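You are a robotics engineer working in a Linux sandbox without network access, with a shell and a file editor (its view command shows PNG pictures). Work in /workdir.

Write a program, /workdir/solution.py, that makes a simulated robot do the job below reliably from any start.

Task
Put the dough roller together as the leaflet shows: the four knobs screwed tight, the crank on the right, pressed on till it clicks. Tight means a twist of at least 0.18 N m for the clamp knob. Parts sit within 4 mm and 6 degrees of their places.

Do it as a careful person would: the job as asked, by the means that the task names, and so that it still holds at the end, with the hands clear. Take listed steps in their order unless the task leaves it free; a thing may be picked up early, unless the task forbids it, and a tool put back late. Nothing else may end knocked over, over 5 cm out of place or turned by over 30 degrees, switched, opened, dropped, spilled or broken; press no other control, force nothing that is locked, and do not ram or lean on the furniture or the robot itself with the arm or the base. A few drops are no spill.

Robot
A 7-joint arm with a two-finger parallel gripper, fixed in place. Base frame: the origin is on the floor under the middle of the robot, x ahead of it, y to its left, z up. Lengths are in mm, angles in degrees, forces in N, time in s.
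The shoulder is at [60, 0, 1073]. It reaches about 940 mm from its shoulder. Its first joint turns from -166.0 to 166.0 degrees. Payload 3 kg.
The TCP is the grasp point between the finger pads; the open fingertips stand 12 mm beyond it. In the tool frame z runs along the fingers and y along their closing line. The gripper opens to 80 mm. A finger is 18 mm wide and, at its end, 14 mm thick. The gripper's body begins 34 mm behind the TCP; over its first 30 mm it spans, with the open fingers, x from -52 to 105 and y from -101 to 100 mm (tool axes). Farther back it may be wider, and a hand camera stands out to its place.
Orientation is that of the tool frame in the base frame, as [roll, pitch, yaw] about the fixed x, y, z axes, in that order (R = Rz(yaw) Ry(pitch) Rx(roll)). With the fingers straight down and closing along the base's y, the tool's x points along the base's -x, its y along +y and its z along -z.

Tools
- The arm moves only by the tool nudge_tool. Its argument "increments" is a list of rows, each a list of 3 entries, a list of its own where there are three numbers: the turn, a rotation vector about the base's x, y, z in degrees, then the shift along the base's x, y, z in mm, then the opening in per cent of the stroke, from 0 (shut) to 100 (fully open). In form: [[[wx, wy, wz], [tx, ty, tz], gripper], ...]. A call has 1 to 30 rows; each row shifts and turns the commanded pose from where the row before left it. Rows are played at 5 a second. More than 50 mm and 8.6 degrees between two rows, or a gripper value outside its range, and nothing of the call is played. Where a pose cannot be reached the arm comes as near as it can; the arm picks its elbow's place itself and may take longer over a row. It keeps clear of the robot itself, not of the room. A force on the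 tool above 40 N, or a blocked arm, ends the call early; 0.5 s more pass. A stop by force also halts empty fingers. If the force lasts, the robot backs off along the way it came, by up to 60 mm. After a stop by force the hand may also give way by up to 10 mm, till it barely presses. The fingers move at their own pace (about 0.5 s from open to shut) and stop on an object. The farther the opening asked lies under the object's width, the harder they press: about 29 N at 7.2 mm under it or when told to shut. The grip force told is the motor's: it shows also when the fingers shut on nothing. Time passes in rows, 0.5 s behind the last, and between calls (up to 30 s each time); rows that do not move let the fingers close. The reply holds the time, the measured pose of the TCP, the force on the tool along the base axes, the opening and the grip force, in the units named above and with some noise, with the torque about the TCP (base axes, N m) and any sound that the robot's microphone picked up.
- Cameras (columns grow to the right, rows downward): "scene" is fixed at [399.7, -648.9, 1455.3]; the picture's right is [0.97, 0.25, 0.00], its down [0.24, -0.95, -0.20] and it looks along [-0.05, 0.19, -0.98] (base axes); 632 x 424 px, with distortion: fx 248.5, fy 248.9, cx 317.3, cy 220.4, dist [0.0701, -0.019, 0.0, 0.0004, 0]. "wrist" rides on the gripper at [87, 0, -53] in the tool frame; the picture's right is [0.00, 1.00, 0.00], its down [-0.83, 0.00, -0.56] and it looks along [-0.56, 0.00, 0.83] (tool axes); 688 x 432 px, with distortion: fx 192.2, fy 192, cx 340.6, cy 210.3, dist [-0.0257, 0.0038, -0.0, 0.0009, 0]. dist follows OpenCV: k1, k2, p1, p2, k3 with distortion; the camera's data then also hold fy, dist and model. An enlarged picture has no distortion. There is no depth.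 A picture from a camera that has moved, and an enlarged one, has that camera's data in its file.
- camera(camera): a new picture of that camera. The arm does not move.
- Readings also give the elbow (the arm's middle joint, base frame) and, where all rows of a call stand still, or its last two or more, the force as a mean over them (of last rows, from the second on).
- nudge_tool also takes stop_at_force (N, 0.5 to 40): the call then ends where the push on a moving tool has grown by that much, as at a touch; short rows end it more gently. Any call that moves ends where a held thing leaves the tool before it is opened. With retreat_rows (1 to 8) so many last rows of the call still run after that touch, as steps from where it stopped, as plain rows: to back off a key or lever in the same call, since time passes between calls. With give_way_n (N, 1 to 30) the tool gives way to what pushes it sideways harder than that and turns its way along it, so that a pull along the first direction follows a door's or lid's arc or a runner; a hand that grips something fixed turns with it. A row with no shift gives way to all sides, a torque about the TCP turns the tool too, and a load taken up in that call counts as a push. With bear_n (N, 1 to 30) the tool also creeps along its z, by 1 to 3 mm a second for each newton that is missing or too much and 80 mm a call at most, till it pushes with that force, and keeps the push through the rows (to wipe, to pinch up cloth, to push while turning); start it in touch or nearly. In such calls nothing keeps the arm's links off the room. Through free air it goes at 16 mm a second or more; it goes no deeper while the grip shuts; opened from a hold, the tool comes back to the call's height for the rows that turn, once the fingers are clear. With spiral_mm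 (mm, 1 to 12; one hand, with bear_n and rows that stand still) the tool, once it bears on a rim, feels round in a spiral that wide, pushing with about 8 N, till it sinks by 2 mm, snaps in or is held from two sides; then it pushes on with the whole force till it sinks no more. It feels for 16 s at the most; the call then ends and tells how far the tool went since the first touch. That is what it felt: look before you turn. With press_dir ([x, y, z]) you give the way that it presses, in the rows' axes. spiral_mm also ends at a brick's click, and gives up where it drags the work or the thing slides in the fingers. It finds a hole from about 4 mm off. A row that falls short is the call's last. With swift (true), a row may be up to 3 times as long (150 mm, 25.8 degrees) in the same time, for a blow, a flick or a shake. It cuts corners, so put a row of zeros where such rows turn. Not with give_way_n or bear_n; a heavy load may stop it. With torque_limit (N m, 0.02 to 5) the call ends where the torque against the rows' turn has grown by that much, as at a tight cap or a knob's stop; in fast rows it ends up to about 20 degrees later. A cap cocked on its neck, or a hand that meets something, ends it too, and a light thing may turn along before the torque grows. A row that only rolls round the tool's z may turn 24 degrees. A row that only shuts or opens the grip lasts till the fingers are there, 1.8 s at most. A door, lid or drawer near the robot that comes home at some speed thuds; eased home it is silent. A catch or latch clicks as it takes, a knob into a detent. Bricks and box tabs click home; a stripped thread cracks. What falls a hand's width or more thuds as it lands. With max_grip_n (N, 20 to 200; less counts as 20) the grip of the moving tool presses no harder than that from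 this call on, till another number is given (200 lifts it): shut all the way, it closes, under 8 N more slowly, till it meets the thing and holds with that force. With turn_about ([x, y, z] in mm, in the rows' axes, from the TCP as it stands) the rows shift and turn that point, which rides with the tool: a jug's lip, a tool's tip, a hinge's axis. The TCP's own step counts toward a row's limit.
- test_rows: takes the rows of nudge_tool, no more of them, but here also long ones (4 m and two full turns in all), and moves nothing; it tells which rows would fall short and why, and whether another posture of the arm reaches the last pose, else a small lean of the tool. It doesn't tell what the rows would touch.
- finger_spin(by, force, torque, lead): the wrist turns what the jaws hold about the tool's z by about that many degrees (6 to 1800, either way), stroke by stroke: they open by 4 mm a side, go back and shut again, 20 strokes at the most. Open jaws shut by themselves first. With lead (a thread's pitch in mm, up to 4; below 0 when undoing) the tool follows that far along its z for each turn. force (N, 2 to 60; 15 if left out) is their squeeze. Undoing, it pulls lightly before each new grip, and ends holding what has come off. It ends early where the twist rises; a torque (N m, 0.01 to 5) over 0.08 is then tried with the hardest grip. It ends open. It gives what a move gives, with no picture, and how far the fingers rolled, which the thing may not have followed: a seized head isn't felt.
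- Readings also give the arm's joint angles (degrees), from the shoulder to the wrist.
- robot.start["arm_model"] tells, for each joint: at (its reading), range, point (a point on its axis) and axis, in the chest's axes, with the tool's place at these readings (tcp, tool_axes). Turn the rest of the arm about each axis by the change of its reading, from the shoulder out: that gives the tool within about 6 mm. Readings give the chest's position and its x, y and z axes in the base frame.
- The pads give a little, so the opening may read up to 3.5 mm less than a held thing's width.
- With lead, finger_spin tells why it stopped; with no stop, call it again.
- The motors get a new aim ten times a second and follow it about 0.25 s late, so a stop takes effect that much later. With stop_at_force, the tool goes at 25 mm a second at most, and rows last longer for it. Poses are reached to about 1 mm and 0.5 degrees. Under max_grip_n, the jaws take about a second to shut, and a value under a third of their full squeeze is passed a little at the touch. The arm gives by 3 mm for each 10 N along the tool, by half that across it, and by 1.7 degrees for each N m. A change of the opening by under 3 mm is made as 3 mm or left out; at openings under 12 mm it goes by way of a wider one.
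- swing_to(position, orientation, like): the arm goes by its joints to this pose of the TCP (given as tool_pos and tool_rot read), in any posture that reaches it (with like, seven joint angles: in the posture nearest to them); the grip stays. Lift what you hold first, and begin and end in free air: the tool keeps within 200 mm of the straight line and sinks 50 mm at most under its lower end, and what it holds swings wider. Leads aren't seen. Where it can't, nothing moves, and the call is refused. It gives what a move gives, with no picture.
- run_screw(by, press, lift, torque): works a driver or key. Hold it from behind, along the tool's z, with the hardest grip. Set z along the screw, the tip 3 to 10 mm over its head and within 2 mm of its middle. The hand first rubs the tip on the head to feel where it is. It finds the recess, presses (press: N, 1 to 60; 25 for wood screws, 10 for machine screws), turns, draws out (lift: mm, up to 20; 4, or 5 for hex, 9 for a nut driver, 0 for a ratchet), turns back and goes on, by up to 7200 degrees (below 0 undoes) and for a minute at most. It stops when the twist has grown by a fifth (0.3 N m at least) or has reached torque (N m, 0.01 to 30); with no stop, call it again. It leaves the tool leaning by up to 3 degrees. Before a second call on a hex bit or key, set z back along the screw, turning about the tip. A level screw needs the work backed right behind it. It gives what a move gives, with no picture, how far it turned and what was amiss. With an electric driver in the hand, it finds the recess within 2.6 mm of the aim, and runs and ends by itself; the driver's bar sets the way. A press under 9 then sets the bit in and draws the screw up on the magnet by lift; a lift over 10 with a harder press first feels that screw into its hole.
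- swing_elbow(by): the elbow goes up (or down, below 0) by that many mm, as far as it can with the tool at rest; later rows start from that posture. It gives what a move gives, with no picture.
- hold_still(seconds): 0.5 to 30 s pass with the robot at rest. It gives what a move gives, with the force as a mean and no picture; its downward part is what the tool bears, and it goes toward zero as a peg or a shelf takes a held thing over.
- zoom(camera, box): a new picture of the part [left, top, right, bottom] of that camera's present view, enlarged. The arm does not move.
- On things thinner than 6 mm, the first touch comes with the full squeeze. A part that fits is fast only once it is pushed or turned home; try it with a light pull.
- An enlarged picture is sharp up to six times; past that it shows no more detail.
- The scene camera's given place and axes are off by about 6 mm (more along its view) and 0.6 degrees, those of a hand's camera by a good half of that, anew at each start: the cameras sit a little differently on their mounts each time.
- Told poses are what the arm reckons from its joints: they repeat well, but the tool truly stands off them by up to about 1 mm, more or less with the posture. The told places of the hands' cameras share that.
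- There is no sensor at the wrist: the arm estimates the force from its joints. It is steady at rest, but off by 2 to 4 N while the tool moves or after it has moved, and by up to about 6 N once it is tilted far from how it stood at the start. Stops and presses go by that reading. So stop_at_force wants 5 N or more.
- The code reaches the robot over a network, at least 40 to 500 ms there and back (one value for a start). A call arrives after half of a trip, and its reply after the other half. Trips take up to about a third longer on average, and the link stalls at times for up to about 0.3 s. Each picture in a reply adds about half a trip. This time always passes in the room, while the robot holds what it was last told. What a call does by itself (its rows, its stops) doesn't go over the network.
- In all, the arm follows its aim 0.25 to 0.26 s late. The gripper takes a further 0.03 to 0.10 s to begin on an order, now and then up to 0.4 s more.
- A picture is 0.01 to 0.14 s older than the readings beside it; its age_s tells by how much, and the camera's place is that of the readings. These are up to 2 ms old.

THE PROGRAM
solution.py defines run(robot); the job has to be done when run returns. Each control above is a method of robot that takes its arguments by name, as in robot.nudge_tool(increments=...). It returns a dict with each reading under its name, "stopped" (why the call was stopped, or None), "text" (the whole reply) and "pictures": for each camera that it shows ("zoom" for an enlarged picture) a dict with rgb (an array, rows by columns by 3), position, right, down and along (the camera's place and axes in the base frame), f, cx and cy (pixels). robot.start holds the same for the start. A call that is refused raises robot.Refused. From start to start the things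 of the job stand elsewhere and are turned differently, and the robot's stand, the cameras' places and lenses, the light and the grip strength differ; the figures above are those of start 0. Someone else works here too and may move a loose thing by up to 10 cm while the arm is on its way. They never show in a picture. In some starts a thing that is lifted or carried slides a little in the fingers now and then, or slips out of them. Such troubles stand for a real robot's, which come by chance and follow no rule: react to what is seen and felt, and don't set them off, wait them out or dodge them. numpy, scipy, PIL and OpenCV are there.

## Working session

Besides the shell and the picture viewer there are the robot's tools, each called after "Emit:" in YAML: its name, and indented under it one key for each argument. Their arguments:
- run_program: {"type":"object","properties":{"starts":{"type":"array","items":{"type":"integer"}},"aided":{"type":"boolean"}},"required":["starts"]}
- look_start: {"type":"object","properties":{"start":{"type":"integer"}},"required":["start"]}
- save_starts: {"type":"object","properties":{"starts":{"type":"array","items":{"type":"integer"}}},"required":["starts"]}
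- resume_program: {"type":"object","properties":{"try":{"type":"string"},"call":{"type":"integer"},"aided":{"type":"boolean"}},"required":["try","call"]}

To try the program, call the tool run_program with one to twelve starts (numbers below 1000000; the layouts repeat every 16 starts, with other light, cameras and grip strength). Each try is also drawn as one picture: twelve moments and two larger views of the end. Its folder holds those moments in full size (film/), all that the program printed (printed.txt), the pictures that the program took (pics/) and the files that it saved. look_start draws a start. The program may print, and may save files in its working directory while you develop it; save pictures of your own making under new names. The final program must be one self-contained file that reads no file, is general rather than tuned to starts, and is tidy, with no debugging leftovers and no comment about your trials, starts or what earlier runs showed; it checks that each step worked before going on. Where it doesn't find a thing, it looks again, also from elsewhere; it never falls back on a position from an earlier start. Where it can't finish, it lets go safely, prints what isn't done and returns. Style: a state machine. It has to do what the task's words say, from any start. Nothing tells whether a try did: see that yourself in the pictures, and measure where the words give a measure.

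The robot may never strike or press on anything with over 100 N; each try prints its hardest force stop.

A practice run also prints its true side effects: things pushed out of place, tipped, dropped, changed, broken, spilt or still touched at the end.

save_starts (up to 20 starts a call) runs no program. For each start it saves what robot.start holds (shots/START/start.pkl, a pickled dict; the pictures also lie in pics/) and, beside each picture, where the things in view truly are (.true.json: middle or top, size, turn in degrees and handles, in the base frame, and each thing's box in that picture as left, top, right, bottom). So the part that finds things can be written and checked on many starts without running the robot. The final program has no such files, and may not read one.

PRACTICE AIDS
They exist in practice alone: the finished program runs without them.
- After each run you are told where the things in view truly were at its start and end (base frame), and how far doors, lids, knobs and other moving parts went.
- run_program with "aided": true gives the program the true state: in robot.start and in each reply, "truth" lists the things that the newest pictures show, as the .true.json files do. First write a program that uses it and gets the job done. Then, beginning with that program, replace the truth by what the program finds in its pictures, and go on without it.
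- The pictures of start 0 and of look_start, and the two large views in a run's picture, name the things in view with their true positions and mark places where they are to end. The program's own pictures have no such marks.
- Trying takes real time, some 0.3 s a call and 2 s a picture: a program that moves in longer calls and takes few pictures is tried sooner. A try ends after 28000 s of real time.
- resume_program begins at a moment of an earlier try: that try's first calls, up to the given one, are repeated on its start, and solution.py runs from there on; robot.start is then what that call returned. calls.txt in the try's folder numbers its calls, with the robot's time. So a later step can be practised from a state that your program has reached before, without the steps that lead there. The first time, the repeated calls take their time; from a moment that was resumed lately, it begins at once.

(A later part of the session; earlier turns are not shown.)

```bash
cd /workdir; sed -n 576,1100p solution.py
```

```text
# --------------------------------------------------------------------------

def camera_pose(picture):
    axes = np.c_[picture["right"], picture["down"], picture["along"]]
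    return pose(picture["position"], Rotation.from_matrix(axes).as_matrix())


def sample(image, uv):
    uv = np.asarray(uv, np.float32)
    return cv2.remap(image, uv[..., 0], uv[..., 1], cv2.INTER_LINEAR, borderMode=cv2.BORDER_REPLICATE)


def log_colour(rgb):
    """Red over green, green over blue and brightness, as logarithms: shadows change only the last."""
    L = np.log(cv2.GaussianBlur(rgb.astype(np.float32), (0, 0), 1.0) + 6)
    return np.dstack([L[..., 0] - L[..., 1], L[..., 1] - L[..., 2], L.mean(2)])


class View:
    """A picture without distortion. cover lists (shape, pose) of what rides with the camera."""

    def __init__(self, picture, correction=np.eye(4), tool=None, cover=()):
        self.rgb, self.tool, self.cover = picture["rgb"], tool, list(cover)
        self.told = camera_pose(picture)
        self.cam = self.told @ correction
        self.f, self.centre = picture["f"], np.array([picture["cx"], picture["cy"]])
        lab = cv2.cvtColor(self.rgb.astype(np.float32) / 255, cv2.COLOR_RGB2Lab)
        self.lab = cv2.GaussianBlur(lab * np.float32([1, 1.6, 1.6]), (0, 0), 0.8)

    @property
    def eye(self):
        return self.cam[:3, 3]

    def project(self, P):
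        q = apply(inv(self.cam), P)
        depth = np.maximum(q[..., 2], 1.0)
        return self.centre + self.f * q[..., :2] / depth[..., None], depth

    def rays(self, uv):
        uv = np.atleast_2d(uv)
        return np.c_[(uv - self.centre) / self.f, np.ones(len(uv))] @ self.cam[:3, :3].T

    def on_plane(self, uv, height):
        rays = self.rays(uv)
        return self.eye + rays * ((height - self.eye[2]) / np.minimum(rays[:, 2], -1e-3))[:, None]

    def shows(self, P, others=(), border=4):
        """Which points lie in the picture and behind none of the other things."""
        uv = self.project(P)[0]
        seen = ((uv > border) & (uv < np.array(self.rgb.shape[1::-1]) - border - 1)).all(1)
        for shape, T in [*self.cover, *others]:
            back = inv(T)
            seen[seen] = ~shape.hides(apply(back, self.eye), apply(back, P[seen]), 0.6)
        return seen


class Edges:
    """The edge points of a posed shape that a view shows."""

    def __init__(self, view, shape, T, others=()):
        eye = apply(inv(T), view.eye)
        E = shape.outline(eye)
        E = E[~shape.hides(eye, E[:, :3], -0.5)]
        self.all_weight = E[:, 6].sum()
        E = E[view.shows(apply(T, E[:, :3]), others)]
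        self.view, self.P, self.weight = view, apply(T, E[:, :3]), E[:, 6]
        self.uv, self.depth = view.project(self.P)
        t = view.project(self.P + 0.1 * E[:, 3:6] @ T[:3, :3].T)[0] - self.uv
        length = np.linalg.norm(t, axis=1) + 1e-9
        self.weight = self.weight * np.clip(length * self.depth / (0.07 * view.f), 0.1, 1)
        self.tangent = t / length[:, None]
        self.normal = self.tangent[:, ::-1] * (-1, 1)
        self.mm = self.depth / view.f       # the size of a pixel

    def search(self, reach):
        """The way to the best edge within reach (mm), across each point, and its strength (0 to 1)."""
        if not len(self.P):
            return np.zeros(0), np.zeros(0)
        span = max(2.5, reach / self.mm.mean())
        s = np.arange(-np.ceil(span) - 1, np.ceil(span) + 1.1, 0.5)
        line = self.uv[:, None] + s[:, None] * self.normal[:, None]
        profile = sum(sample(self.view.lab, line + k * self.tangent[:, None]) for k in (-1.5, 0, 1.5)) / 3
        step, s = np.linalg.norm(profile[:, 4:] - profile[:, :-4], axis=2), s[3:-3]
        a, b, c = step[:, :-2], step[:, 1:-1], step[:, 2:]
        merit = ((b >= c) & (b > a)) * np.sqrt(b) * np.exp(-0.7 * (s / span) ** 2)
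        rows, best = np.arange(len(merit)), merit.argmax(1)
        a, b, c = a[rows, best], b[rows, best], c[rows, best]
        found = merit[rows, best] > 0
        offset = s[best] + 0.25 * (a - c) / np.minimum(a - 2 * b + c, -1e-6)
        return np.where(found, offset, 0) * self.mm, found * np.clip((b - 1.5) / 5, 0, 1)

    def directions(self):
        """For each point the direction in space whose component moves it across its edge."""
        q = apply(inv(self.view.cam), self.P)
        return np.c_[self.normal, -(self.normal * q[:, :2]).sum(1) / self.depth] @ self.view.cam[:3, :3].T


def robust_step(J, r, weight, scale, stiffness, offset):
    d = np.zeros(J.shape[1])
    for _ in range(5):
        w = weight / (1 + ((r - J @ d) / scale) ** 2) ** 2
        d = np.linalg.solve(J.T @ (J * w[:, None]) + stiffness, J.T @ (w * r) - stiffness @ offset)
    return d


def stiffness_of(sigmas, axes=np.eye(3), pivot=np.zeros(3)):
    """From how far a pose may be off along the given axes: three sigmas in mm (at the pivot), three in degrees."""
    k = np.diag(1 / np.r_[sigmas[:3], np.radians(sigmas[3:])] ** 2)
    J = np.kron(np.eye(2), axes.T)
    J[:3, 3:] = axes.T @ np.cross(np.eye(3), pivot).T
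    return J.T @ k @ J


def moved(T, d):
    return pose(T[:3, 3] + d[:3], Rotation.from_rotvec(d[3:6]).as_matrix() @ T[:3, :3])


def difference(T, start):
    return np.r_[T[:3, 3] - start[:3, 3], np.radians(rotvec(T[:3, :3] @ start[:3, :3].T))]


def fit(shape, start, views, stiffness, others=(), reaches=(4, 3, 2, 1.2, 0.8, 0.8)):
    """Moves a shape from start until its edges lie on those in the views."""
    T = start
    if len(shape.phases) > 1:
        spin = np.r_[0, 0, 0, 0.1 * T[:3, 2]]
        stiffness = np.linalg.inv(np.linalg.inv(stiffness) + np.outer(spin, spin))
    for reach in reaches:
        J, r, w = [], [], []
        for view in views:
            e = Edges(view, shape, T, others)
            offset, strength = e.search(reach)
            m = e.directions()
            J.append(np.c_[m, np.cross(e.P - T[:3, 3], m)])
            r.append(offset)
            w.append(strength * e.weight / (0.6 + 2 * e.mm ** 2))
        if not sum(map(len, r)):
            break
        T = moved(T, robust_step(np.vstack(J), np.concatenate(r), np.concatenate(w), 0.4 * reach + 0.1,
                                 stiffness, difference(T, start)))
    return T


Support = namedtuple("Support", "share merit views")


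def edge_support(shape, T, views, others=(), least=0.4):
    """How well the views that show enough of a shape bear out its edges, and how many views these are."""
    hit, seen, count = 0.0, 1e-6, 0
    for view in views:
        e = Edges(view, shape, T, others)
        if e.weight.sum() > least * e.all_weight:
            offset, strength = e.search(1.0)
            hit += (e.weight * strength * np.exp(-0.5 * (offset / (0.3 + 0.7 * e.mm)) ** 2)).sum()
            seen, count = seen + e.weight.sum(), count + 1
    return Support(hit / seen, (hit - 0.45 * seen) * shape.step, count)


def calibrate(views, T, correction):
    """Finds how the hand's camera sits on its mount, from views of the frame; also the frame's pose."""
    start, stiffness = T, np.zeros((12, 12))
    stiffness[:6, :6] = stiffness_of((20, 20, 20, 0.002, 0.002, 10))
    stiffness[6:, 6:] = stiffness_of((5, 5, 5, 0.5, 0.5, 0.5))
    for reach in (7, 6, 5, 4, 3, 2, 1.5, 1, 1, 1):
        J, r, w = [], [], []
        for view in views:
            view.cam = view.told @ correction
            e = Edges(view, FRAME, T)
            offset, strength = e.search(reach)
            m, axes = e.directions(), view.cam[:3, :3]
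            J.append(np.c_[m, np.cross(e.P - T[:3, 3], m), -m @ axes, -np.cross(e.P - view.eye, m) @ axes])
            r.append(offset)
            w.append(strength * e.weight)
        d = robust_step(np.vstack(J), np.concatenate(r), np.concatenate(w), 0.4 * reach + 0.1, stiffness,
                        np.r_[difference(T, start), difference(correction, np.eye(4))])
        T, correction = moved(T, d), correction @ moved(np.eye(4), d[6:])
    for view in views:
        view.cam = view.told @ correction
    return T, correction


# --------------------------------------------------------------------------
# Searching a picture for a shape by its colours and edges
# --------------------------------------------------------------------------

EDGE_BINS = 8


def material_maps(rgb, table):
    """How much each pixel looks like each material, judged against the table's colour."""
    picture = log_colour(rgb)
    if table is None:
        table = np.median(picture[::4, ::4], axis=(0, 1))
    a, b, light = (picture - np.float32(table)).transpose(2, 0, 1)
    grey, red = -a - b, (a - b - 0.3) / 0.15
    steel = np.minimum((grey - 0.12) / 0.08, (light + 0.8) / 0.3)
    maps = {RED: red, PINK: red + 1, NOT_RED: -red,
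            STEEL: steel, MIRROR: np.clip(steel, -0.2, 1), BRASS: (b - 0.1) / 0.1,
            CREAM: np.minimum.reduce([(grey - 0.08) / 0.05, (0.34 - grey) / 0.08, (light + 0.15) / 0.25]),
            BLACK: np.maximum(np.minimum((grey - 0.13) / 0.07, (-0.25 - light) / 0.2),
                              np.minimum((-1.1 - light) / 0.25, -red)),
            WOOD: np.minimum((-grey - 0.13) / 0.07, -red)}
    return [maps[k] for k in range(EDGE)]


def edge_maps(lab, slack):
    """For each direction, whether an edge runs across it within so many pixels."""
    gx, gy = (cv2.Sobel(lab, cv2.CV_32F, *d, scale=0.25) for d in ((1, 0), (0, 1)))
    xx, xy, yy = (cv2.blur((u * v).sum(2), (3, 3)) for u, v in ((gx, gx), (gx, gy), (gy, gy)))
    disc = cv2.getStructuringElement(cv2.MORPH_ELLIPSE, (2 * round(slack) + 1,) * 2)
    maps = []
    for angle in np.arange(EDGE_BINS) * np.pi / EDGE_BINS:
        c, s = np.float32([np.cos(angle), np.sin(angle)])
        step = np.sqrt(np.maximum(c * c * xx + 2 * c * s * xy + s * s * yy, 0))
        strength = np.clip((step - 2) / 4, 0, 1) * (step * step > 0.85 * (xx + yy))
        maps.append(2 * cv2.GaussianBlur(cv2.dilate(strength, disc), (0, 0), slack / 2) - 0.9)
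    return maps


class Clues:
    """What the pixels of a view speak for: maps from -1 to 1, with 0 where nothing is known."""

    def __init__(self, view, level, table=None, known=()):
        self.view = view
        ground = view.on_plane(np.array(view.rgb.shape[1::-1]) / 2, level)
        slack = np.clip(1.8 * view.f / view.project(ground)[1][0], 1.5, 8)
        self.maps = np.clip(material_maps(view.rgb, table) + edge_maps(view.lab, slack), -1, 1)
        self.maps[:, [0, -1]] = self.maps[:, :, [0, -1]] = 0
        self.erase([*view.cover, *known])

    def erase(self, things, grow=2.0):
        rows, columns = self.maps.shape[1:]
        uv = np.mgrid[1:columns + 2:3, 1:rows + 2:3].T
        far = self.view.eye + 3000 * self.view.rays(uv.reshape(-1, 2))
        hidden = np.zeros(len(far), bool)
        for shape, T in things:
            hidden |= shape.hides(apply(inv(T), self.view.eye), apply(inv(T), far), grow)
        self.maps[:, hidden.reshape(uv.shape[:2]).repeat(3, 0).repeat(3, 1)[:rows, :columns]] = 0

    def blobs(self, colour, height, least):
        """The pixels in and just around each patch of a colour that covers so many square mm at that height."""
        mask = (cv2.blur(self.maps[colour], (3, 3)) > 0.15).astype(np.uint8)
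        count, labels, stats, middles = cv2.connectedComponentsWithStats(
            cv2.morphologyEx(mask, cv2.MORPH_CLOSE, np.ones((5, 5), np.uint8)))
        size = self.view.project(self.view.on_plane(middles, height))[1] / self.view.f
        return [np.argwhere(cv2.dilate(np.uint8(labels == k), np.ones((1 + 2 * int(4 / size[k]),) * 2)))[:, ::-1]
                for k in range(1, count)
                if stats[k, cv2.CC_STAT_AREA] > max(20, least / size[k] ** 2) and 80 < size[k] * self.view.f < 2000]

    def paint(self, shape, T):
        """The skin that tells a shape's colour: pixels, materials and areas. Pale sides mirror the table."""
        eye, S = apply(inv(T), self.view.eye), shape.skin
        look = eye - S[:, :3]
        weight = S[:, 7] * (look * S[:, 3:6]).sum(1) / np.linalg.norm(look, axis=1)
        pale = np.isin(S[:, 6], (CREAM, STEEL, MIRROR))
        weight[pale] *= np.clip(2.5 * S[pale, 3:6] @ T[2, :3] - 0.8, 0, 1)
        keep = np.flatnonzero((weight > 0) & (S[:, 6] >= 0))
        keep = keep[~shape.hides(eye, S[keep, :3], -0.5)]
        uv, depth = self.view.project(apply(T, S[keep, :3]))
        return uv, S[keep, 6].astype(int), weight[keep] * (self.view.f / depth) ** 2

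    def draw(self, shape, T):
        """The same for its edges, each as a band."""
        e = Edges(self.view, shape, T)
        bins = np.rint(heading(e.normal.T) * EDGE_BINS / 180).astype(int) % EDGE_BINS
        return e.uv, EDGE + bins, 3.0 * shape.step * e.weight / e.mm ** 2

    def read(self, uv, layers):
        rows, columns = self.maps.shape[1:]
        uv = np.rint(uv).astype(np.int32)
        at = np.clip(uv[..., 1], 0, rows - 1) * columns + np.clip(uv[..., 0], 0, columns - 1)
        return self.maps.take(at + layers * rows * columns)

    def likeness(self, shape, T):
        """How well the colours bear out a pose: the mean over the skin in view, and the share that is in view."""
        uv, colours, area = self.paint(shape, T)
        value = self.read(uv, colours)
        seen = area @ (value != 0) + 1e-6
        return area @ value / seen, seen / (area.sum() + 1e-3)

    def slide(self, shape, T, pixels):
        """Moves a pose on its level till its main colour centres on the best of the pixels: score, pose, pixel."""
        def carried(T, start, end):
            a, b = self.view.on_plane([start, end], T[2, 3] + shape.lift)
            return shifted(T, b - a)

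        T = carried(T, self.view.project(T[:3, 3] + shape.lift * Z)[0], pixels.mean(0))
        uv, layers, area = map(np.concatenate, zip(self.paint(shape, T), self.draw(shape, T)))
        main = area * (layers == shape.colour)
        if not main.sum():
            return -np.inf, T, pixels[0]
        anchor = main @ uv / main.sum()
        scores = self.read(np.float32(uv - anchor) + np.float32(pixels[:, None]), layers) @ area
        best = pixels[scores.argmax()]
        return scores.max(), carried(T, anchor, best), best

    def match(self, shape, blob, levels):
        """The likely poses of a shape in a blob, up to two for each way in which it can lie; the best first."""
        step = max(2, int(np.sqrt(len(blob) / 150)))
        pixels = blob[(blob % step == 0).all(1)]
        if not len(pixels):
            return []
        near = np.mgrid[-3:4, -3:4].reshape(2, -1).T * step / 3
        spot = self.view.on_plane(pixels.mean(0), np.mean(levels))[0]
        rise = (levels[1] - levels[0]) / 3 if len(levels) > 1 else 0
        rough = []
        for R, height, yaws in shape.rests:
            tried = sorted((self.slide(shape, pose((*spot[:2], level + height), turn(Z, yaw) @ R), pixels)
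                            for yaw in yaws for level in levels), key=lambda t: -t[0])
            other = [t for t in tried if np.linalg.norm(rotvec(t[1][:3, :3] @ tried[0][1][:3, :3].T)) > 70]
            rough += [(*t, len(yaws)) for t in tried[:1] + other[:1 if max(yaws) > 180 else 0]]
        enough = max(1e-6, 0.45 * max(t[0] for t in rough))
        found = [max((self.slide(shape, pose(T[:3, 3] + dz * Z, turn(Z, yaw) @ T[:3, :3]), pixel + near)
                      for yaw in (0, -3, 3, -6, 6)[:count] for dz in {-rise, 0, rise}), key=lambda t: t[0])
                 for score, T, pixel, count in rough if score > enough]
        return [t[:2] for t in sorted(found, key=lambda t: -t[0])]


# --------------------------------------------------------------------------
# The arm
# --------------------------------------------------------------------------

UPPER_ARM, LOWER_ARM = np.array([82.5, 0, 316]), np.array([-82.5, 0, 384])
WRIST_TO_TCP = np.array([-88.0, 0, 207])
STROKE = 80.0
TOUCH = 9.0                             # N at which a careful move stops
STILL = (np.zeros(3), np.zeros(3))      # a row that doesn't move


def pointing_down(yaw, tilt=0.0):
    """Tool axes with the camera looking towards yaw; tilt lifts the camera and draws the fingers back."""
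    return turn(Z, yaw) @ np.diag([-1.0, 1, -1]) @ turn(Y, tilt)


class Arm:
    def __init__(self, robot):
        self.robot = robot
        model = robot.start["arm_model"]
        self.shoulder = np.add(robot.start["chest position"], model["point"][0])
        self.limits = np.array(model["range"])
        self.lens, self.correction = robot.start["pictures"]["wrist"], np.eye(4)
        self.wait(0.5)
        self.aim, self.opening = self.tool, self.width
        self.mount = inv(self.tool) @ camera_pose(self.whole_picture("wrist"))

    def take(self, reply):
        self.reply = reply
        self.tool = pose(reply["tool_pos"], Rotation.from_euler("xyz", reply["tool_rot"], degrees=True).as_matrix())
        self.joints, self.width = np.array(reply["joint angles"]), reply["gripper_width"]
        return not reply["stopped"]

    def azimuth(self, p):
        return heading(p - self.shoulder)

    def links(self, q):
        """The forearm and the tool's pose at these joint angles."""
        R = turn(Z, q[0]) @ turn(Y, q[1]) @ turn(Z, q[2])
        wrist = self.shoulder + R @ UPPER_ARM + R @ turn(Y, q[3]) @ LOWER_ARM
        forearm = pose(wrist, R @ turn(Y, q[3]) @ turn(Z, q[4]))
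        return Thing(FOREARM, forearm), forearm @ pose(R=turn(Y, q[5])) @ pose(WRIST_TO_TCP, turn(Z, q[6]))

    def postures(self, T):
        """The joint angles that reach a tool pose, one row for each posture, and how awkward each is."""
        q7 = np.radians(np.tile(np.arange(self.limits[6, 0] + 6, self.limits[6, 1] - 5, 4.0), 2))
        branch = np.repeat([1, -1], len(q7) // 2)
        c, s, z6 = np.cos(q7)[:, None], np.sin(q7)[:, None], T[:3, 2]
        x6, y6 = c * T[:3, 0] - s * T[:3, 1], s * T[:3, 0] + c * T[:3, 1]
        d = T[:3, 3] - WRIST_TO_TCP[2] * z6 - WRIST_TO_TCP[0] * x6 - self.shoulder
        a, b = np.linalg.norm(UPPER_ARM), np.linalg.norm(LOWER_ARM)
        bend = ((d * d).sum(1) - a * a - b * b) / (2 * a * b)
        if bend.min() > 0.98:
            return np.zeros((0, 7)), np.zeros(0)
        q4 = np.arccos(np.clip(bend, -1, 1)) + np.radians(angle_between(UPPER_ARM, LOWER_ARM))
        c, s = np.cos(q4), np.sin(q4)
        vx = c * UPPER_ARM[0] - s * UPPER_ARM[2] + LOWER_ARM[0]
        vz = s * UPPER_ARM[0] + c * UPPER_ARM[2] + LOWER_ARM[2]
        dx, dz = (d * x6).sum(1), d @ z6
        lean = vz / np.hypot(dx, dz)
        q6 = np.arctan2(-dx, dz) + branch * np.arccos(np.clip(lean, -1, 1))
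        z4 = np.cos(q6)[:, None] * z6 - np.sin(q6)[:, None] * x6
        x4 = (d - vz[:, None] * z4) / vx[:, None]
        y4 = np.cross(z4, x4)
        q5 = np.arctan2(-(y6 * x4).sum(1), (y6 * y4).sum(1))
        z3 = c[:, None] * z4 - s[:, None] * x4
        ahead = np.where((z3[:, :2] * d[:, :2]).sum(1) >= 0, 1, -1)
        q1, q2 = np.arctan2(ahead * z3[:, 1], ahead * z3[:, 0]), ahead * np.arccos(np.clip(z3[:, 2], -1, 1))
        y2 = np.c_[-np.sin(q1), np.cos(q1), 0 * q1]
        q3 = np.arctan2((np.cross(y2, y4) * z3).sum(1), (y2 * y4).sum(1))
        q = np.degrees(np.c_[q1, q2, q3, q4, q5, (q6 + np.pi / 2) % (2 * np.pi) - np.pi / 2, q7])
        room = np.minimum(q - self.limits[:, 0], self.limits[:, 1] - q)
        room[:, 3] = np.minimum(room[:, 3], q[:, 3] - 33)
        cost = (np.clip(1 - room / 25, 0, None) ** 2).sum(1) * 3 + (q[:, 2] / 70) ** 2 + (q[:, 4] / 120) ** 2
        possible = (bend <= 0.98) & (np.abs(lean) <= 1) & (room.min(1) >= 5) & (y4[:, 2] ** 2 <= 0.6)
        return q[possible], cost[possible]

    def posture(self, T, near=None):
        """The easiest of the postures, or the nearest to a given one, and its cost; (None, inf) if there is none."""
        q, cost = self.postures(T)
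        if not len(q):
            return None, np.inf
        best = np.argmin(cost if near is None else cost + (((q - near) / 12) ** 2).sum(1))
        return q[best], cost[best]

    def wait(self, seconds):
        self.take(self.robot.hold_still(seconds=seconds))

    def play(self, steps, **options):
        """Plays rows of (turn, shift); true if nothing stopped them."""
        stroke = float(np.clip(self.opening / STROKE * 100, 0, 100))
        rows = [[list(map(float, spin)), list(map(float, shift)), stroke] for spin, shift in steps]
        done = self.take(self.robot.nudge_tool(increments=rows, **options))
        start = self.aim
        for spin, shift in steps:
            self.aim = moved(self.aim, np.r_[shift, np.radians(spin)])
        way = self.aim[:3, 3] - start[:3, 3]
        if not done and "row's line" in self.reply["stopped"] and way.any():
            got = (self.tool[:3, 3] - start[:3, 3]) @ way / (way @ way)
            self.aim = moved(start, got * difference(self.aim, start))
        elif not done or options.keys() & {"give_way_n", "bear_n"}:
            self.aim = self.tool
        return done

    def line(self, T, step=40.0, rest=1, **options):
        """Goes straight to T, by so many mm a row."""
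        d = difference(T, self.aim)
        shift, spin = d[:3], np.degrees(d[3:])
        count = int(np.clip(np.ceil(max(np.linalg.norm(shift) / step, np.linalg.norm(spin) / 7)), 1, 30 - rest))
        return self.play([(spin / count, shift / count)] * count + [STILL] * rest, **options)

    def arc(self, point, axis, degrees):
        """Turns the tool about a line."""
        count = int(np.ceil(abs(degrees) / 7.5))
        way = [about(point, turn(axis, angle)) @ self.aim for angle in np.linspace(0, degrees, count + 1)]
        return self.play([(axis * degrees / count, (b - a)[:3, 3]) for a, b in zip(way, way[1:])] + [STILL])

    def relax(self, along=(1, 1, 1)):
        """Stops pushing, by aiming at where the tool is."""
        self.line(shifted(self.aim, (self.tool - self.aim)[:3, 3] * along))

    def glide(self, T, force, step=4.0):
        """Goes straight to T until a touch; after the first third it makes up for how far it has strayed sideways."""
        way = T[:3, 3] - self.aim[:3, 3]
        if np.linalg.norm(way) > 6:
            if not self.line(shifted(T, -0.65 * way), step, stop_at_force=force):
                return False
            error = self.aim[:3, 3] - self.tool[:3, 3]
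            T = shifted(T, np.clip(error - unit(way) * (error @ unit(way)), -1, 1))
        return self.line(T, step, stop_at_force=force)

    def feel_round(self, way):
        """Bears lightly on what stands in the way and slides about in a spiral; true as soon as the tool goes on."""
        start = self.tool
        centre = shifted(self.aim, ((start - self.aim)[:3, 3] @ way + 1.6) * way)
        for radius in 0.73 * np.sqrt(np.arange(25)):
            free = self.line(shifted(centre, radius * turn(way, 280 * radius) @ across(way)), rest=0)
            if not free or (self.tool - start)[:3, 3] @ way > 0.9:
                break
        self.relax()
        return (self.tool - start)[:3, 3] @ way > 0.9

    def feed(self, way, T, step=5.0):
        """Goes along a way until it is level with T, and feels its way past what catches it."""
        for _ in range(5):
            self.line(shifted(self.aim, (T - self.aim)[:3, 3] @ way * way), step, stop_at_force=TOUCH + 2)
            if (T - self.tool)[:3, 3] @ way < 4 or not self.feel_round(way):
                break

    def swing(self, T, q):
        """Goes to T by the joints; where that is refused, along the same way in rows."""
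        angles = Rotation.from_matrix(T[:3, :3]).as_euler("xyz", degrees=True)
        try:
            done = self.take(self.robot.swing_to(position=T[:3, 3].tolist(), orientation=angles.tolist(),
                                                 like=q.tolist()))
        except self.robot.Refused:
            way = [self.links(between)[1] for between in self.joint_path(self.joints, q, 25)[1:-1]]
            return all(self.line(between, rest=0) for between in [*way, T])
        self.aim = T if done else self.tool
        return done

    @staticmethod
    def joint_path(start, end, step):
        span = np.abs((end - start) * (2, 2, 2, 2, 1, 1, 0.7)).max()
        return np.linspace(start, end, int(span / step) + 2)

    def grip(self, opening):
        self.opening = min(opening, STROKE)
        self.play([STILL] * 2)

    def spin(self, **order):
        done = self.take(self.robot.finger_spin(**order))
        self.aim, self.opening = self.tool, self.width
        return done

    def heard(self, *sounds):
        return any(sound in line for line in self.reply["text"].splitlines() if line.startswith("heard")
                   for sound in sounds)

    def whole_picture(self, camera):
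        rows, columns = self.robot.start["pictures"][camera]["rgb"].shape[:2]
        return self.robot.zoom(camera=camera, box=[0, 0, columns, rows])["pictures"]["zoom"]

    def look(self, P=None, margin=12.0, held=()):
        """An enlarged picture from the hand's camera that takes in the points P."""
        size = np.array(self.lens["rgb"].shape[1::-1])
        lo, hi = 0 * size, size
        if P is not None:
            q = apply(inv(self.tool @ self.mount @ self.correction), P)
            depth = np.maximum(q[:, 2:], 20)
            uv = self.lens["f"] * q[:, :2] / depth
            uv *= 1 + self.lens["dist"][0] * np.minimum((uv ** 2).sum(1, keepdims=True) / self.lens["f"] ** 2, 4)
            uv += (self.lens["cx"], self.lens["cy"])
            pad = margin * self.lens["f"] / depth
            lo, hi = np.clip((uv - pad).min(0), 0, size), np.clip((uv + pad).max(0), 0, size)
        half = size / 2 * np.clip(((hi - lo) / size).max(), 1 / 6, 1)
        centre = np.clip((lo + hi) / 2, half, size - half)
        box = np.clip(np.round(np.r_[centre - half, centre + half]), 0, np.r_[size, size])
        picture = self.robot.zoom(camera="wrist", box=box.astype(int).tolist())["pictures"]["zoom"]
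        tool = camera_pose(picture) @ inv(self.mount)
        riders = [Thing(make_hand(round(self.width)), np.eye(4)), *held]
        return View(picture, self.correction, tool, [Thing(shape, tool @ T) for shape, T in riders])


# --------------------------------------------------------------------------
# What is known about the table
# --------------------------------------------------------------------------
```

```bash
cd /workdir; sed -n 1101,1680p solution.py
```

```text
SURE, LIKELY = 0.85, 0.66       # how well edges and colours must bear a sighting out

Sighting = namedtuple("Sighting", "thing support")


def flat(mm, degrees, height=0.3):
    """The stiffness of something that stands flat on the table."""
    return stiffness_of((mm, mm, height, 0.002, 0.002, degrees))


def appraise(shape, starts, views, stiffness, others, reaches=(4, 3, 2, 1.2, 0.8, 0.8), least=0.4):
    """The best of the fits from several starts."""
    poses = [fit(shape, T @ phase, views, stiffness, others, reaches) for T in starts for phase in shape.phases]
    return max((Sighting(Thing(shape, T), edge_support(shape, T, views, others, least)) for T in poses),
               key=lambda sighting: sighting.support.merit if sighting.support.views else -np.inf)


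def with_twins(thing):
    return [thing.pose] + [thing.pose @ twin for twin in thing.shape.twins]


def sight_frame(view, levels, table=None):
    """What may be the frame in a view, the best first."""
    clues = Clues(view, np.mean(levels), table)
    found = [appraise(FRAME, [T], [view], flat(15, 5, 15), (), (8, 6, 5, 4, 3, 2, 1.5, 1))
             for blob in clues.blobs(RED, np.mean(levels), 4000) for _, T in clues.match(FRAME, blob, levels)
             if clues.likeness(FRAME, T)[0] > 0.4]
    return sorted((s for s in found if s.support.views), key=lambda s: -s.support.share)


def table_colour(views, frame):
    P = apply(frame, [(x, y, 0) for x in range(-100, 101, 10) for y in (-110, -100, 100, 110)])
    spots = [sample(log_colour(view.rgb), view.project(P)[0][None])[0][view.shows(P, [Thing(FRAME, frame)])]
             for view in views]
    return np.median(np.vstack(spots), axis=0)


def rough_calibration(views, frame, table):
    """The frame's pose and the camera's offset that explain where the views show the frame."""
    A, b, yaws = [np.c_[0 * np.eye(3), 0.1 * np.eye(3)], np.c_[0.05 * np.eye(3), 0 * np.eye(3)]], [0 * X] * 2, [0]
    for view in views:
        for thing, support in sight_frame(view, frame[2, 3] + np.array([-12, 0, 12]), table)[:1]:
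            d = difference(thing.pose, frame)
            if support.share > 0.45 and np.linalg.norm(d[:3]) < 60 and abs(d[5]) < 0.2:
                A.append(np.c_[np.eye(3), -view.cam[:3, :3]])
                b.append(d[:3])
                yaws.append(d[5])
    solution = np.linalg.lstsq(np.vstack(A), np.concatenate(b), rcond=None)[0]
    return moved(frame, np.r_[solution[:3], 0, 0, np.median(yaws)]), pose(solution[3:])


class Scene:
    def __init__(self, frame, table):
        self.frame, self.table = frame, table
        self.fitted = []        # parts on the frame, in the frame's axes
        self.loose = []         # parts that lie about
        self.around = {}        # board, cradle and leaflet by their shapes

    @property
    def level(self):
        return self.frame[2, 3]

    def machine(self, frame=None):
        frame = self.frame if frame is None else frame
        return [Thing(FRAME, frame)] + [Thing(shape, frame @ T) for shape, T in self.fitted]

    def everything(self, but=None):
        return [t for t in [*self.machine(), *self.loose, *self.around.values()] if t is not but]

    def standing(self, but=None):
        """The things that can hide a part."""
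        return [t for t in self.everything(but) if t.shape not in (BOARD, CRADLE)]

    def free_seats(self, shape):
        taken = [T[:3, 3] for other, T in self.fitted if other is shape]
        return [seat for seat in JOINTS[shape].seats if all(np.linalg.norm(seat - p) > 20 for p in taken)]

    def missing(self, shape):
        return len(self.free_seats(shape)) - sum(t.shape is shape for t in self.loose)

    def forget(self, thing):
        self.loose = [t for t in self.loose if t is not thing]

    def near_frame(self, p):
        return np.linalg.norm(p[:2] - self.frame[:2, 3]) < 700

    def follow_frame(self, views, guesses=()):
        """Measures the frame anew, which may have slid; false if the views show that it is somewhere else."""
        starts = [self.frame, *(self.frame @ pose(mm * X) for mm in (-5, 5)), *guesses]
        found = [appraise(FRAME, [T], views, flat(2, 0.7, 0.01), self.machine(T)[1:] + self.loose, least=0.08)
                 for T in starts]
        frame, support = max(found, key=lambda s: s.support.share + 0.04 * (s is found[0]))
        if support.share > 0.5:
            self.frame = frame.pose
        return support.share > 0.5 or not found[0].support.views

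    def seek_frame(self, views):
        """Where the views suggest the frame, not far from where it was."""
        shape, starts = make_machine(self.fitted, heading(self.frame[:3, 0])), []
        for view in views:
            centre, depth = view.project(self.frame[:3, 3] + FRAME.lift * Z)
            near = np.linalg.norm(np.indices(view.rgb.shape[1::-1]).T - centre, axis=2) < 150 * view.f / depth
            found = Clues(view, self.level, self.table).match(shape, np.argwhere(near)[:, ::-1], [self.level])
            starts += [T @ pose(mm * X) for _, T in found for mm in range(-24, 25, 12)]
        return [fit(FRAME, T, views, flat(15, 5, 0.01), self.machine(T)[1:], (10, 8, 6, 5, 4, 3)) for T in starts]

    def find_large(self, shape, views):
        """Looks for the board or the leaflet."""
        others = self.standing(self.around.get(shape))
        guesses = []
        for view in views:
            clues = Clues(view, self.level, self.table, others)
            guesses += [(score * (view.project(T[:3, 3] + shape.lift * Z)[1] / view.f) ** 2, T)
                        for blob in clues.blobs(shape.colour, self.level + shape.lift, 12000 if shape is BOARD else 500)
                        for score, T in clues.match(shape, blob, [self.level])
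                        if self.near_frame(T[:3, 3]) and not overlap(Thing(shape, T), others[0], 10)]
        starts = [T for _, T in sorted(guesses, key=lambda guess: -guess[0])[:6]]
        if starts:
            thing, support = appraise(shape, starts, views, flat(15, 6), others, (14, 12, 9, 6, 4, 3, 2, 1), 0.25)
            thing, support = appraise(shape, with_twins(thing), views, flat(4, 2), others, least=0.25)
            if support.share > 0.35:
                self.around[shape] = thing

    def note_cradle(self):
        """The cradle lies under the rollers."""
        poses = [t.pose for t in self.loose if t.shape in ROLLERS]
        if poses and CRADLE not in self.around:
            x, y, _ = np.mean([T[:3, 3] for T in poses], axis=0)
            self.around[CRADLE] = Thing(CRADLE, pose((x, y, self.level), turn(Z, heading(poses[0][:3, 0]))))

    def judge(self, shape, T, views, others):
        """Fits a loose part from a guess and from its look-alikes."""
        stiffness = stiffness_of((5, 5, 1.5, 3, 3, 8) if shape in ROLLERS else (5, 5, 4, 6, 6, 8))
        first = appraise(shape, [T], views, stiffness, others)
        if first.support.share < 0.3 or (shape is CRANK and first.support.share > 0.8):
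            return first
        return appraise(shape, with_twins(first.thing), views, stiffness, others)

    def has_room_for(self, thing):
        """Whether a part can lie there; up among the studs it may hang on them."""
        frame, *others = self.standing()
        if lowest(thing) < self.level + SHAFT_Z - 3:
            others.append(frame)
        return lowest(thing) > self.level - 7 and not any(overlap(thing, other) for other in others)

    def accept(self, sightings, clues, least):
        """Adds the sightings that the pictures bear out well enough, the best first."""
        added = []
        for thing, support in sorted(sightings, key=lambda s: -s.support.merit):
            looks = np.array([c.likeness(*thing) for c in clues])
            colour = looks[:, 0] @ looks[:, 1] / (looks[:, 1].sum() + 1e-6)
            trust = support.share + 0.3 * colour - 0.12 * (support.views < 2)
            if trust > least and self.missing(thing.shape) > 0 and self.has_room_for(thing):
                self.loose.append(thing)
                added.append(thing)
        for c in clues:
            c.erase(added)
        return added

    def review(self, views):
        """Measures the loose parts anew that the views show, drops those that are gone, looks for the missing."""
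        shown = [t for t in self.loose if edge_support(*t, views, self.standing(t), 0.7).views]
        again = [self.judge(*t, views, self.standing(t)) for t in shown]
        for thing in shown:
            self.forget(thing)
        clues = [Clues(view, self.level, self.table, self.standing()) for view in views]
        for least in (SURE, LIKELY):
            self.accept(again, clues, least)
            for group, c in itertools.product(((TALL, TOP, KNOB), ROLLERS, (CRANK,)), clues):
                while self.accept([s for shape in group if self.missing(shape) > 0
                                   for s in self.discover(shape, c, views)], clues, least):
                    pass
        self.note_cradle()
        if BOARD in self.around:
            board, support = appraise(BOARD, with_twins(self.around[BOARD]), views, flat(1.5, 0.7),
                                      self.standing(), least=0.05)
            if support.share > 0.45:
                self.around[BOARD] = board

    def discover(self, shape, clues, views):
        """Sightings of a shape wherever a view shows its colour."""
        height = self.level + 20
        return [self.judge(shape, T, views, self.standing())
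                for blob in clues.blobs(shape.colour, height, 1200 if shape in ROLLERS else 70)
                if len(blob) < 0.3 * clues.maps[0].size
                and self.near_frame(clues.view.on_plane(blob.mean(0), height)[0])
                for _, T in clues.match(shape, blob, [self.level + 5])[:3]
                if np.all(np.array(clues.likeness(shape, T)) > (-0.3 if shape is TALL else 0.1, 0.4))]


# --------------------------------------------------------------------------
# Planning: how to take a part, fit it or put it down, and where to look from
# --------------------------------------------------------------------------

MAX_LEAN = 62.0                     # of the fingers, from the vertical
LEAST_ROOM, AMPLE_ROOM = 1.5, 25.0
APPROACH = 65.0                     # the hand comes in straight over this distance
STANDOFF = 9.0                      # a part is lined up this far from where it enters
SIGHT = unit([-0.3, 0, 1])          # a line of sight that passes the fingers, in tool axes

Grasp = namedtuple("Grasp", "grip opening")
# seat: the part's pose in the frame; depth: how far out it is let go; end: the tool's last pose
Insertion = namedtuple("Insertion", "seat depth end")


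def cheapest(options, refine, tries):
    """The best of (cost, option) pairs as (cost, result); refine(option) gives a further cost and the result."""
    best = (np.inf, None)
    for cost, option in sorted(options, key=lambda pair: pair[0])[:tries]:
        if cost > best[0] - 0.3:
            break
        extra, result = refine(option)
        if cost + extra < best[0]:
            best = (cost + extra, result)
    return best


def crowding(room):
    return np.inf if room < LEAST_ROOM else max(0, 5 - room) ** 2 / 6


def drawn_back(T, mm):
    return shifted(T, -mm * T[:3, 2])


def hand_at(T, opening):
    return Thing(make_hand(round(min(opening, STROKE)), True), T)


def share_seen(thing, eye, others):
    """How much of a thing's outline the other things leave in view."""
    E = thing.shape.outline(apply(inv(thing.pose), eye))
    hidden = np.zeros(len(E), bool)
    for shape, T in others:
        hidden |= shape.hides(apply(inv(T), eye), apply(inv(T) @ thing.pose, E[:, :3]), 0.0)
    return 1 - E[hidden, 6].sum() / E[:, 6].sum()


class Planner:
    def __init__(self, arm, scene):
        self.arm, self.scene = arm, scene

    def effort(self, T):
        """How awkward a tool pose is for the arm."""
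        lean = angle_between(T[:3, 2], -Z)
        return np.inf if lean > MAX_LEAN else (lean / 35) ** 2 + (T[2, 1] / 0.4) ** 2 + self.arm.posture(T)[1]

    def room(self, things, far, but=None):
        """How far things are from the table and all that is on it, or far if that is less."""
        others = self.scene.everything(but)
        for thing in things:
            far = gap(thing, others, min(far, lowest(thing) - self.scene.level))
        return far

    def way_in(self, T, opening, but=None):
        """The room that the open hand has at T and on its way there."""
        return self.room([hand_at(drawn_back(T, mm), opening) for mm in (0, 18, 40, APPROACH)], 6.0, but)

    def posture(self, *way):
        """The best posture from which to take the tool through some poses, as (cost over the easiest, joints)."""
        def refine(q):
            room = AMPLE_ROOM
            for T in way[::-1]:
                q, before = self.arm.posture(T, q)[0], q
                if q is None or np.abs(q - before).max() > 90:
                    return np.inf, None
                room = self.room([self.arm.links(q)[0]], room)
            return crowding(room / 4), q

        postures, costs = self.arm.postures(way[-1])
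        return cheapest(zip(costs - min(costs, default=0), postures), refine, 40)

    def grasp(self, thing, use, failed=()):
        """The best way to take a loose part; use(held, width) tells what it costs to go on from there."""
        floor = max(self.scene.level, lowest(thing))

        def refine(grip):
            T, held = thing.pose @ grip.tool, Thing(thing.shape, inv(grip.tool))
            ways = []
            for opening in sorted({min(grip.width + spare, STROKE) for spare in (20, 12, 7)}, reverse=True):
                hand = hand_at(T, opening)
                room = gap(hand, [thing], min(6.0, lowest(hand) - floor + 1))
                if room > LEAST_ROOM:
                    room = min(room, self.way_in(T, opening, thing) - 0.5)
                ways.append((crowding(room), opening))
                if room > 4:
                    break
            cost, opening = min(ways, key=lambda way: way[0])
            if np.isfinite(cost):
                cost += self.posture(drawn_back(T, APPROACH), T)[0]
            if np.isfinite(cost):
                fingers = Thing(make_hand(round(grip.width)), np.eye(4))
                cost += 3 * (1 - share_seen(held, self.arm.mount[:3, 3], [fingers])) ** 2 + use(held, grip.width)[0]
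            return cost, Grasp(grip, opening)

        options = []
        for grip in grips_of(thing.shape):
            T = thing.pose @ grip.tool
            if T[2, 2] < -0.4 and lowest(hand_at(T, grip.width + 7)) > floor + LEAST_ROOM:
                again = sum(np.all(np.less(apart(T, other), (10, 25))) for other in failed)
                options.append((grip.cost + self.effort(T) + 2 * again, grip))
        return cheapest([pair for pair in options if np.isfinite(pair[0])], refine, 500)

    def tool_for(self, seat, held, out):
        """The tool's pose that holds a part so many mm out of its seat."""
        return self.scene.frame @ shifted(seat, out * JOINTS[held.shape].way) @ inv(held.pose)

    def insertion(self, held, width, present=None):
        """The best way to bring a held part to a free seat, or to keep to a present one."""
        joint = JOINTS[held.shape]

        def refine(seat):
            last, best = seat @ pose(R=turn(Z, -joint.twist)), (np.inf, None)
            way = self.tool_for(seat, held, joint.mouth + STANDOFF), self.tool_for(last, held, joint.stop)
            for early in np.arange(0, joint.early + 1, 3):
                if early / 15 < best[0]:
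                    room = self.way_in(self.tool_for(last, held, joint.stop + early), width + 8)
                    turning = [self.tool_for(seat @ pose(R=turn(Z, -angle)), held, joint.mouth)
                               for angle in range(0, joint.twist + 1, 20)]
                    if room > LEAST_ROOM:
                        room = self.room([hand_at(T, width) for T in turning], room)
                    best = min(best, (early / 15 + crowding(room), Insertion(seat, joint.stop + early, way[1])),
                               key=lambda pair: pair[0])
            if not best[1]:
                return best
            return best[0] + self.posture(*way)[0] + self.effort(way[1]) * bool(joint.twist), best[1]

        options = []
        for seat in (pose(p, R) for p in self.scene.free_seats(held.shape) for R in joint.turns):
            T = self.tool_for(seat, held, joint.stop)
            if T[2, 2] < -0.4:
                topples = 2 * max(0, seat[2, 0]) if held.shape is CRANK else 0
                change = 0 if present is None else sum(apart(seat, present)) / 15
                options.append((self.effort(T) + topples + change, seat))
        return cheapest([pair for pair in options if np.isfinite(pair[0])], refine, 12)

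    def free_spots(self, size):
        """Places on the board, or on the table between the things, with so much room all round."""
        scene, spots = self.scene, []
        ground = [scene.machine()[0], *scene.around.values()]
        hull = cv2.convexHull(np.float32([c[:2] for thing in ground for c in corners(thing)]))
        P = scene.frame[:3, 3] + np.mgrid[-440:441:20, -440:441:20, 0:1].reshape(3, -1).T
        P = P[[cv2.pointPolygonTest(hull, (p[0], p[1]), True) > size for p in P.tolist()]]

        def clear(P, things):
            return np.all([shape.distance(apply(inv(T), P + 8 * Z)) > size for shape, T in things], axis=0)

        spots += list(P[clear(P, scene.everything())])
        if BOARD in scene.around:
            grid = itertools.product(np.arange(size - 105, 60 - size, 15), np.arange(size - 125, 125 - size, 15))
            P = apply(scene.around[BOARD].pose, np.reshape([(x, y, BOARD_H) for x, y in grid], (-1, 3)))
            spots += list(P[clear(P, scene.standing())])
        return spots

    def attitudes(self, held):
        """The tilts of the tool at which a held part can be let go on a level place, with their costs."""
        found = []
        for rank, (axis, angle, slack) in enumerate(STANDS[held.shape]):
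            off, tilt = min((abs(angle_between(pointing_down(0, tilt) @ held.pose[:3, :3] @ axis, Z) - angle)
                             + abs(tilt) / 50, tilt) for tilt in np.arange(-55, 56, 2.5))
            if off < slack:
                found.append((2 * rank + off / slack + (tilt / 45) ** 2, tilt))
        return found

    def easing(self, held, width):
        """The cost of putting a held part down, wherever that may be."""
        return min(self.attitudes(held), default=(np.inf, None))

    def resting(self, held, width, source):
        """The tool's pose that puts a held part down where it is easy to take again, or else where it came from."""
        def refine(T):
            return crowding(self.way_in(T, width + 8)) + self.posture(shifted(T, 35 * Z), T)[0], T

        spots = self.free_spots(held.shape.radius + 12)
        spots.sort(key=lambda p: abs(np.linalg.norm((p - self.arm.shoulder)[:2]) - 520))
        options = []
        for (cost, tilt), spot, yaw in itertools.product(self.attitudes(held), spots[:40:4], range(0, 360, 45)):
            T = pose(R=pointing_down(self.arm.azimuth(spot) + yaw, tilt))
            part = Thing(held.shape, T @ held.pose)
            T[:3, 3] = spot - (*middle(part)[:2], lowest(part))
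            options.append((cost + self.effort(T), T))
        best = cheapest([pair for pair in options if np.isfinite(pair[0])], refine, 150)
        return best if np.isfinite(best[0]) else cheapest([(0, source @ inv(held.pose))], refine, 1)

    def view_pose(self, target, yaw, tilt, distance):
        """A tool pose from which the camera sees the target; yaw counts from the way out from the robot."""
        R = pointing_down(self.arm.azimuth(target) + yaw, tilt)
        return pose(target - R @ (SIGHT * distance + self.arm.mount[:3, 3]), R)

    def vantages(self, thing, distance, riders, avoid=()):
        """Two tool poses with a free view of a thing from different sides; riders(T) is the hand with its load."""
        target, places = middle(thing), []
        others = [t for t in self.scene.standing() if np.linalg.norm(middle(t) - target) > 8]
        for yaw, tilt in itertools.product(range(-135, 181, 45), (-15, 5, 25)):
            for farther in (0, 50, 100):
                T = self.view_pose(target, yaw, tilt, distance + farther)
                q, cost = self.arm.posture(T)
                if q is not None and self.room(riders(T, q), AMPLE_ROOM) >= AMPLE_ROOM:
                    cost += farther / 60 + 8 * (1 - share_seen(thing, (T @ self.arm.mount)[:3, 3], others))
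                    cost += sum(np.all(np.less(apart(T, other), (60, 15))) for other in avoid)
                    places.append((cost, T, q, T[:3, :3] @ SIGHT))
                    break

        def pair_cost(pair):
            (a, _, qa, first), (b, _, qb, second) = pair
            travel = np.abs(qa - self.arm.joints).max() + np.abs(qb - qa).max()
            return a + b + travel / 150 + (max(0, 45 - angle_between(first, second)) / 10) ** 2

        return [place[1] for place in min(itertools.permutations(places, 2), key=pair_cost, default=places)]


# --------------------------------------------------------------------------
# Moving about the table
# --------------------------------------------------------------------------

CRUISE = STUD_TOP + 25.0        # how high over the table the hand and its load pass


class Setback(Exception):
    """A step didn't work."""


class Pilot:
    """Moves the hand and its load without touching anything, and looks at things."""

    def __init__(self, arm, scene):
        self.arm, self.scene, self.plan = arm, scene, Planner(arm, scene)
        self.held, self.width = None, 0.0       # the load in the tool's axes, and how wide it is where it is held
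        self.lost = None                        # where a part that has gone astray was last known to be
        self.visited = []                       # vantages taken for the present part

    def load(self):
        return [self.held] if self.held else []

    def riders(self, T, q=None):
        """What moves with the tool, if that stands at T and the joints at q."""
        things = [hand_at(T, self.arm.width)] + [Thing(shape, T @ inside) for shape, inside in self.load()]
        return things if q is None else things + [self.arm.links(q)[0]]

    def is_free(self, T):
        q = self.arm.posture(T)[0]
        return q is not None and self.plan.room(self.riders(T, q), AMPLE_ROOM) > 12

    def holding(self):
        return self.arm.width > max(self.width - 6, self.width / 6)

    def check_load(self):
        if self.held and not self.holding():
            self.lost, self.held = self.riders(self.arm.tool)[1], None
            raise Setback(f"the {self.lost.shape.name} has slipped out of the fingers")

    def ensure(self, done):
        """To be called on each move through free air."""
        self.check_load()
        if not done:
            raise Setback(f"a move was stopped: {self.arm.reply['stopped']}")

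    def route(self, T, *further):
        """A free swing to T, over the tops of all things if possible: its start and end, and the joints there."""
        arm, routes = self.arm, []
        goal = self.plan.posture(T, *further)[1]
        hang = max(U[2, 3] - min(map(lowest, self.riders(U))) for U in (arm.tool, T))
        for rise in (0, 40, 90, 150, 230, -40, -80, -160) if goal is not None else ():
            height = self.scene.level + CRUISE + hang + rise
            start, end = (shifted(U, max(0, height - U[2, 3]) * Z) for U in (arm.tool, T))
            first = arm.posture(start, arm.joints)[0] if height > arm.tool[2, 3] else arm.joints
            last = arm.posture(end, goal)[0]
            if first is not None and last is not None:
                room = AMPLE_ROOM
                for q in arm.joint_path(first, last, 5):
                    room = self.plan.room(self.riders(arm.links(q)[1], q), room)
                routes.append((room, start, end, last))
                if room >= AMPLE_ROOM:
                    break
        room, *route = max(routes, key=lambda r: r[0], default=(0,))
        if room < 8:
            raise Setback("there is no free way")
        return route

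    def travel(self, T, *further):
        """Goes to T, the last stretch gently, and arrives in a posture that suits the further poses as well."""
        arm = self.arm
        if np.any(np.greater(apart(T, arm.tool), (30, 6))):
            start, end, q = self.route(T, *further)
            if start[2, 3] > arm.tool[2, 3] + 1:
                self.ensure(arm.line(start, step=25.0, rest=0))
            self.ensure(arm.swing(end, q))
        self.ensure(arm.line(T, step=10.0, stop_at_force=15))

    def back_off(self, far=APPROACH):
        """Draws the hand out of a tight place by the freest way."""
        T = self.arm.tool
        way = max((-T[:3, 2], Z, unit(Z - T[:3, 2])), key=lambda way: round(
            self.plan.room([thing for mm in (8, 16, 28, 45) for thing in self.riders(shifted(T, mm * way))], 3.0)))
        self.ensure(self.arm.line(shifted(T, far * way), step=10.0, rest=0))

    def get_clear(self):
        if self.plan.room(self.riders(self.arm.tool), AMPLE_ROOM) < AMPLE_ROOM:
            self.back_off()

    def look(self, thing, margin):
        return self.arm.look(corners(thing), margin, self.load())

    def look_round(self, thing, distance, margin):
        """Two views of a thing from different sides."""
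        views = []
        for T in self.plan.vantages(thing, distance, self.riders, self.visited):
            self.travel(T)
            self.visited.append(T)
            views.append(self.look(thing, margin))
        if not views:
            raise Setback(f"there is no view of the {thing.shape.name}")
        return views

    def station(self, aside, tilt):
        """Goes high above the table, so many mm to the side of the frame; gives the line that it overlooks."""
        arm, ahead = self.arm, self.scene.frame[:3, 3] - self.arm.shoulder
        radius = np.linalg.norm(ahead[:2])
        yaw = heading(ahead) + np.degrees(aside / radius)
        R, out = pointing_down(yaw, tilt), turn(Z, yaw) @ X
        under = np.r_[arm.shoulder[:2], self.scene.level] + radius * out
        places = [pose(under + mm * out + 390 * Z - R @ arm.mount[:3, 3], R) for mm in (30, -10, -50, -100, -160)]
        self.travel(next(filter(self.is_free, places), places[-1]))
        return under + np.outer((-200, 360), out)

    def overview(self, asides):
        """Views of the whole table, from the nearer end to the other."""
        if np.cross(self.scene.frame[:3, 3] - self.arm.shoulder, self.arm.tool[:3, 3] - self.arm.shoulder)[2] > 0:
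            asides = asides[::-1]
        return [self.arm.look(self.station(aside, 10), 0, self.load()) for aside in asides]

    def circle_frame(self):
        """Views of the frame from all round."""
        frame, views = self.scene.machine()[0], []
        for yaw, tilt in ((90, 15), (90, -20), (0, -25), (-90, -20), (-90, 15)):
            T = self.plan.view_pose(frame.pose[:3, 3] + 50 * Z, yaw, tilt, 280)
            if self.is_free(T):
                self.travel(T)
                views.append(self.look(frame, 30))
        return views

    def watch_frame(self, views):
        """Keeps track of the frame; if it has been moved, finds it again and calls that a setback."""
        scene = self.scene
        if not scene.follow_frame(views):
            views = []
            for aside in (-150, 150):
                self.station(aside, 10)
                views.append(self.look(scene.machine()[0], 100))
            scene.follow_frame(views, scene.seek_frame(views))
            raise Setback("the frame isn't where it was")

    def measure_load(self, view):
        """Finds how the part sits in the fingers; it may have slid or turned between them."""
        shape, tool = self.held.shape, view.tool
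        (x, y, z), tcp, T = tool[:3, :3].T, tool[:3, 3], tool @ self.held.pose
        wobble = 4 if shape is CRANK else 0.8
        stiffness = stiffness_of((3, 0.5, 3, wobble, 7, wobble), tool[:3, :3], tcp - T[:3, 3])
        view.cover, others = view.cover[:1], self.scene.standing()
        slid = [shifted(about(tcp, turn(y, angle)) @ T, slide) for angle in (0, -7, 7, -15, 15)
                for slide in (0 * z, 5 * z, -4 * x, 4 * x)]
        same, other = (appraise(shape, starts, [view], stiffness, others, least=0.15) for starts in (slid[:1], slid))
        thing, support = other if other.support.share > same.support.share + 0.04 else same
        view.cover.append(thing)
        if support.share < 0.25:
            raise Setback(f"the {shape.name} isn't seen in the fingers")
        phase = heading(thing.pose[:3, :3].T @ T[:3, 0]) if shape is KNOB else 0
        self.held = Thing(shape, inv(tool) @ thing.pose @ pose(R=turn(Z, phase)))

    def let_go(self):
        self.arm.grip(self.width + 8)
        part, self.held = self.riders(self.arm.tool)[1], None
        return part


# --------------------------------------------------------------------------
# The job
# --------------------------------------------------------------------------
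```

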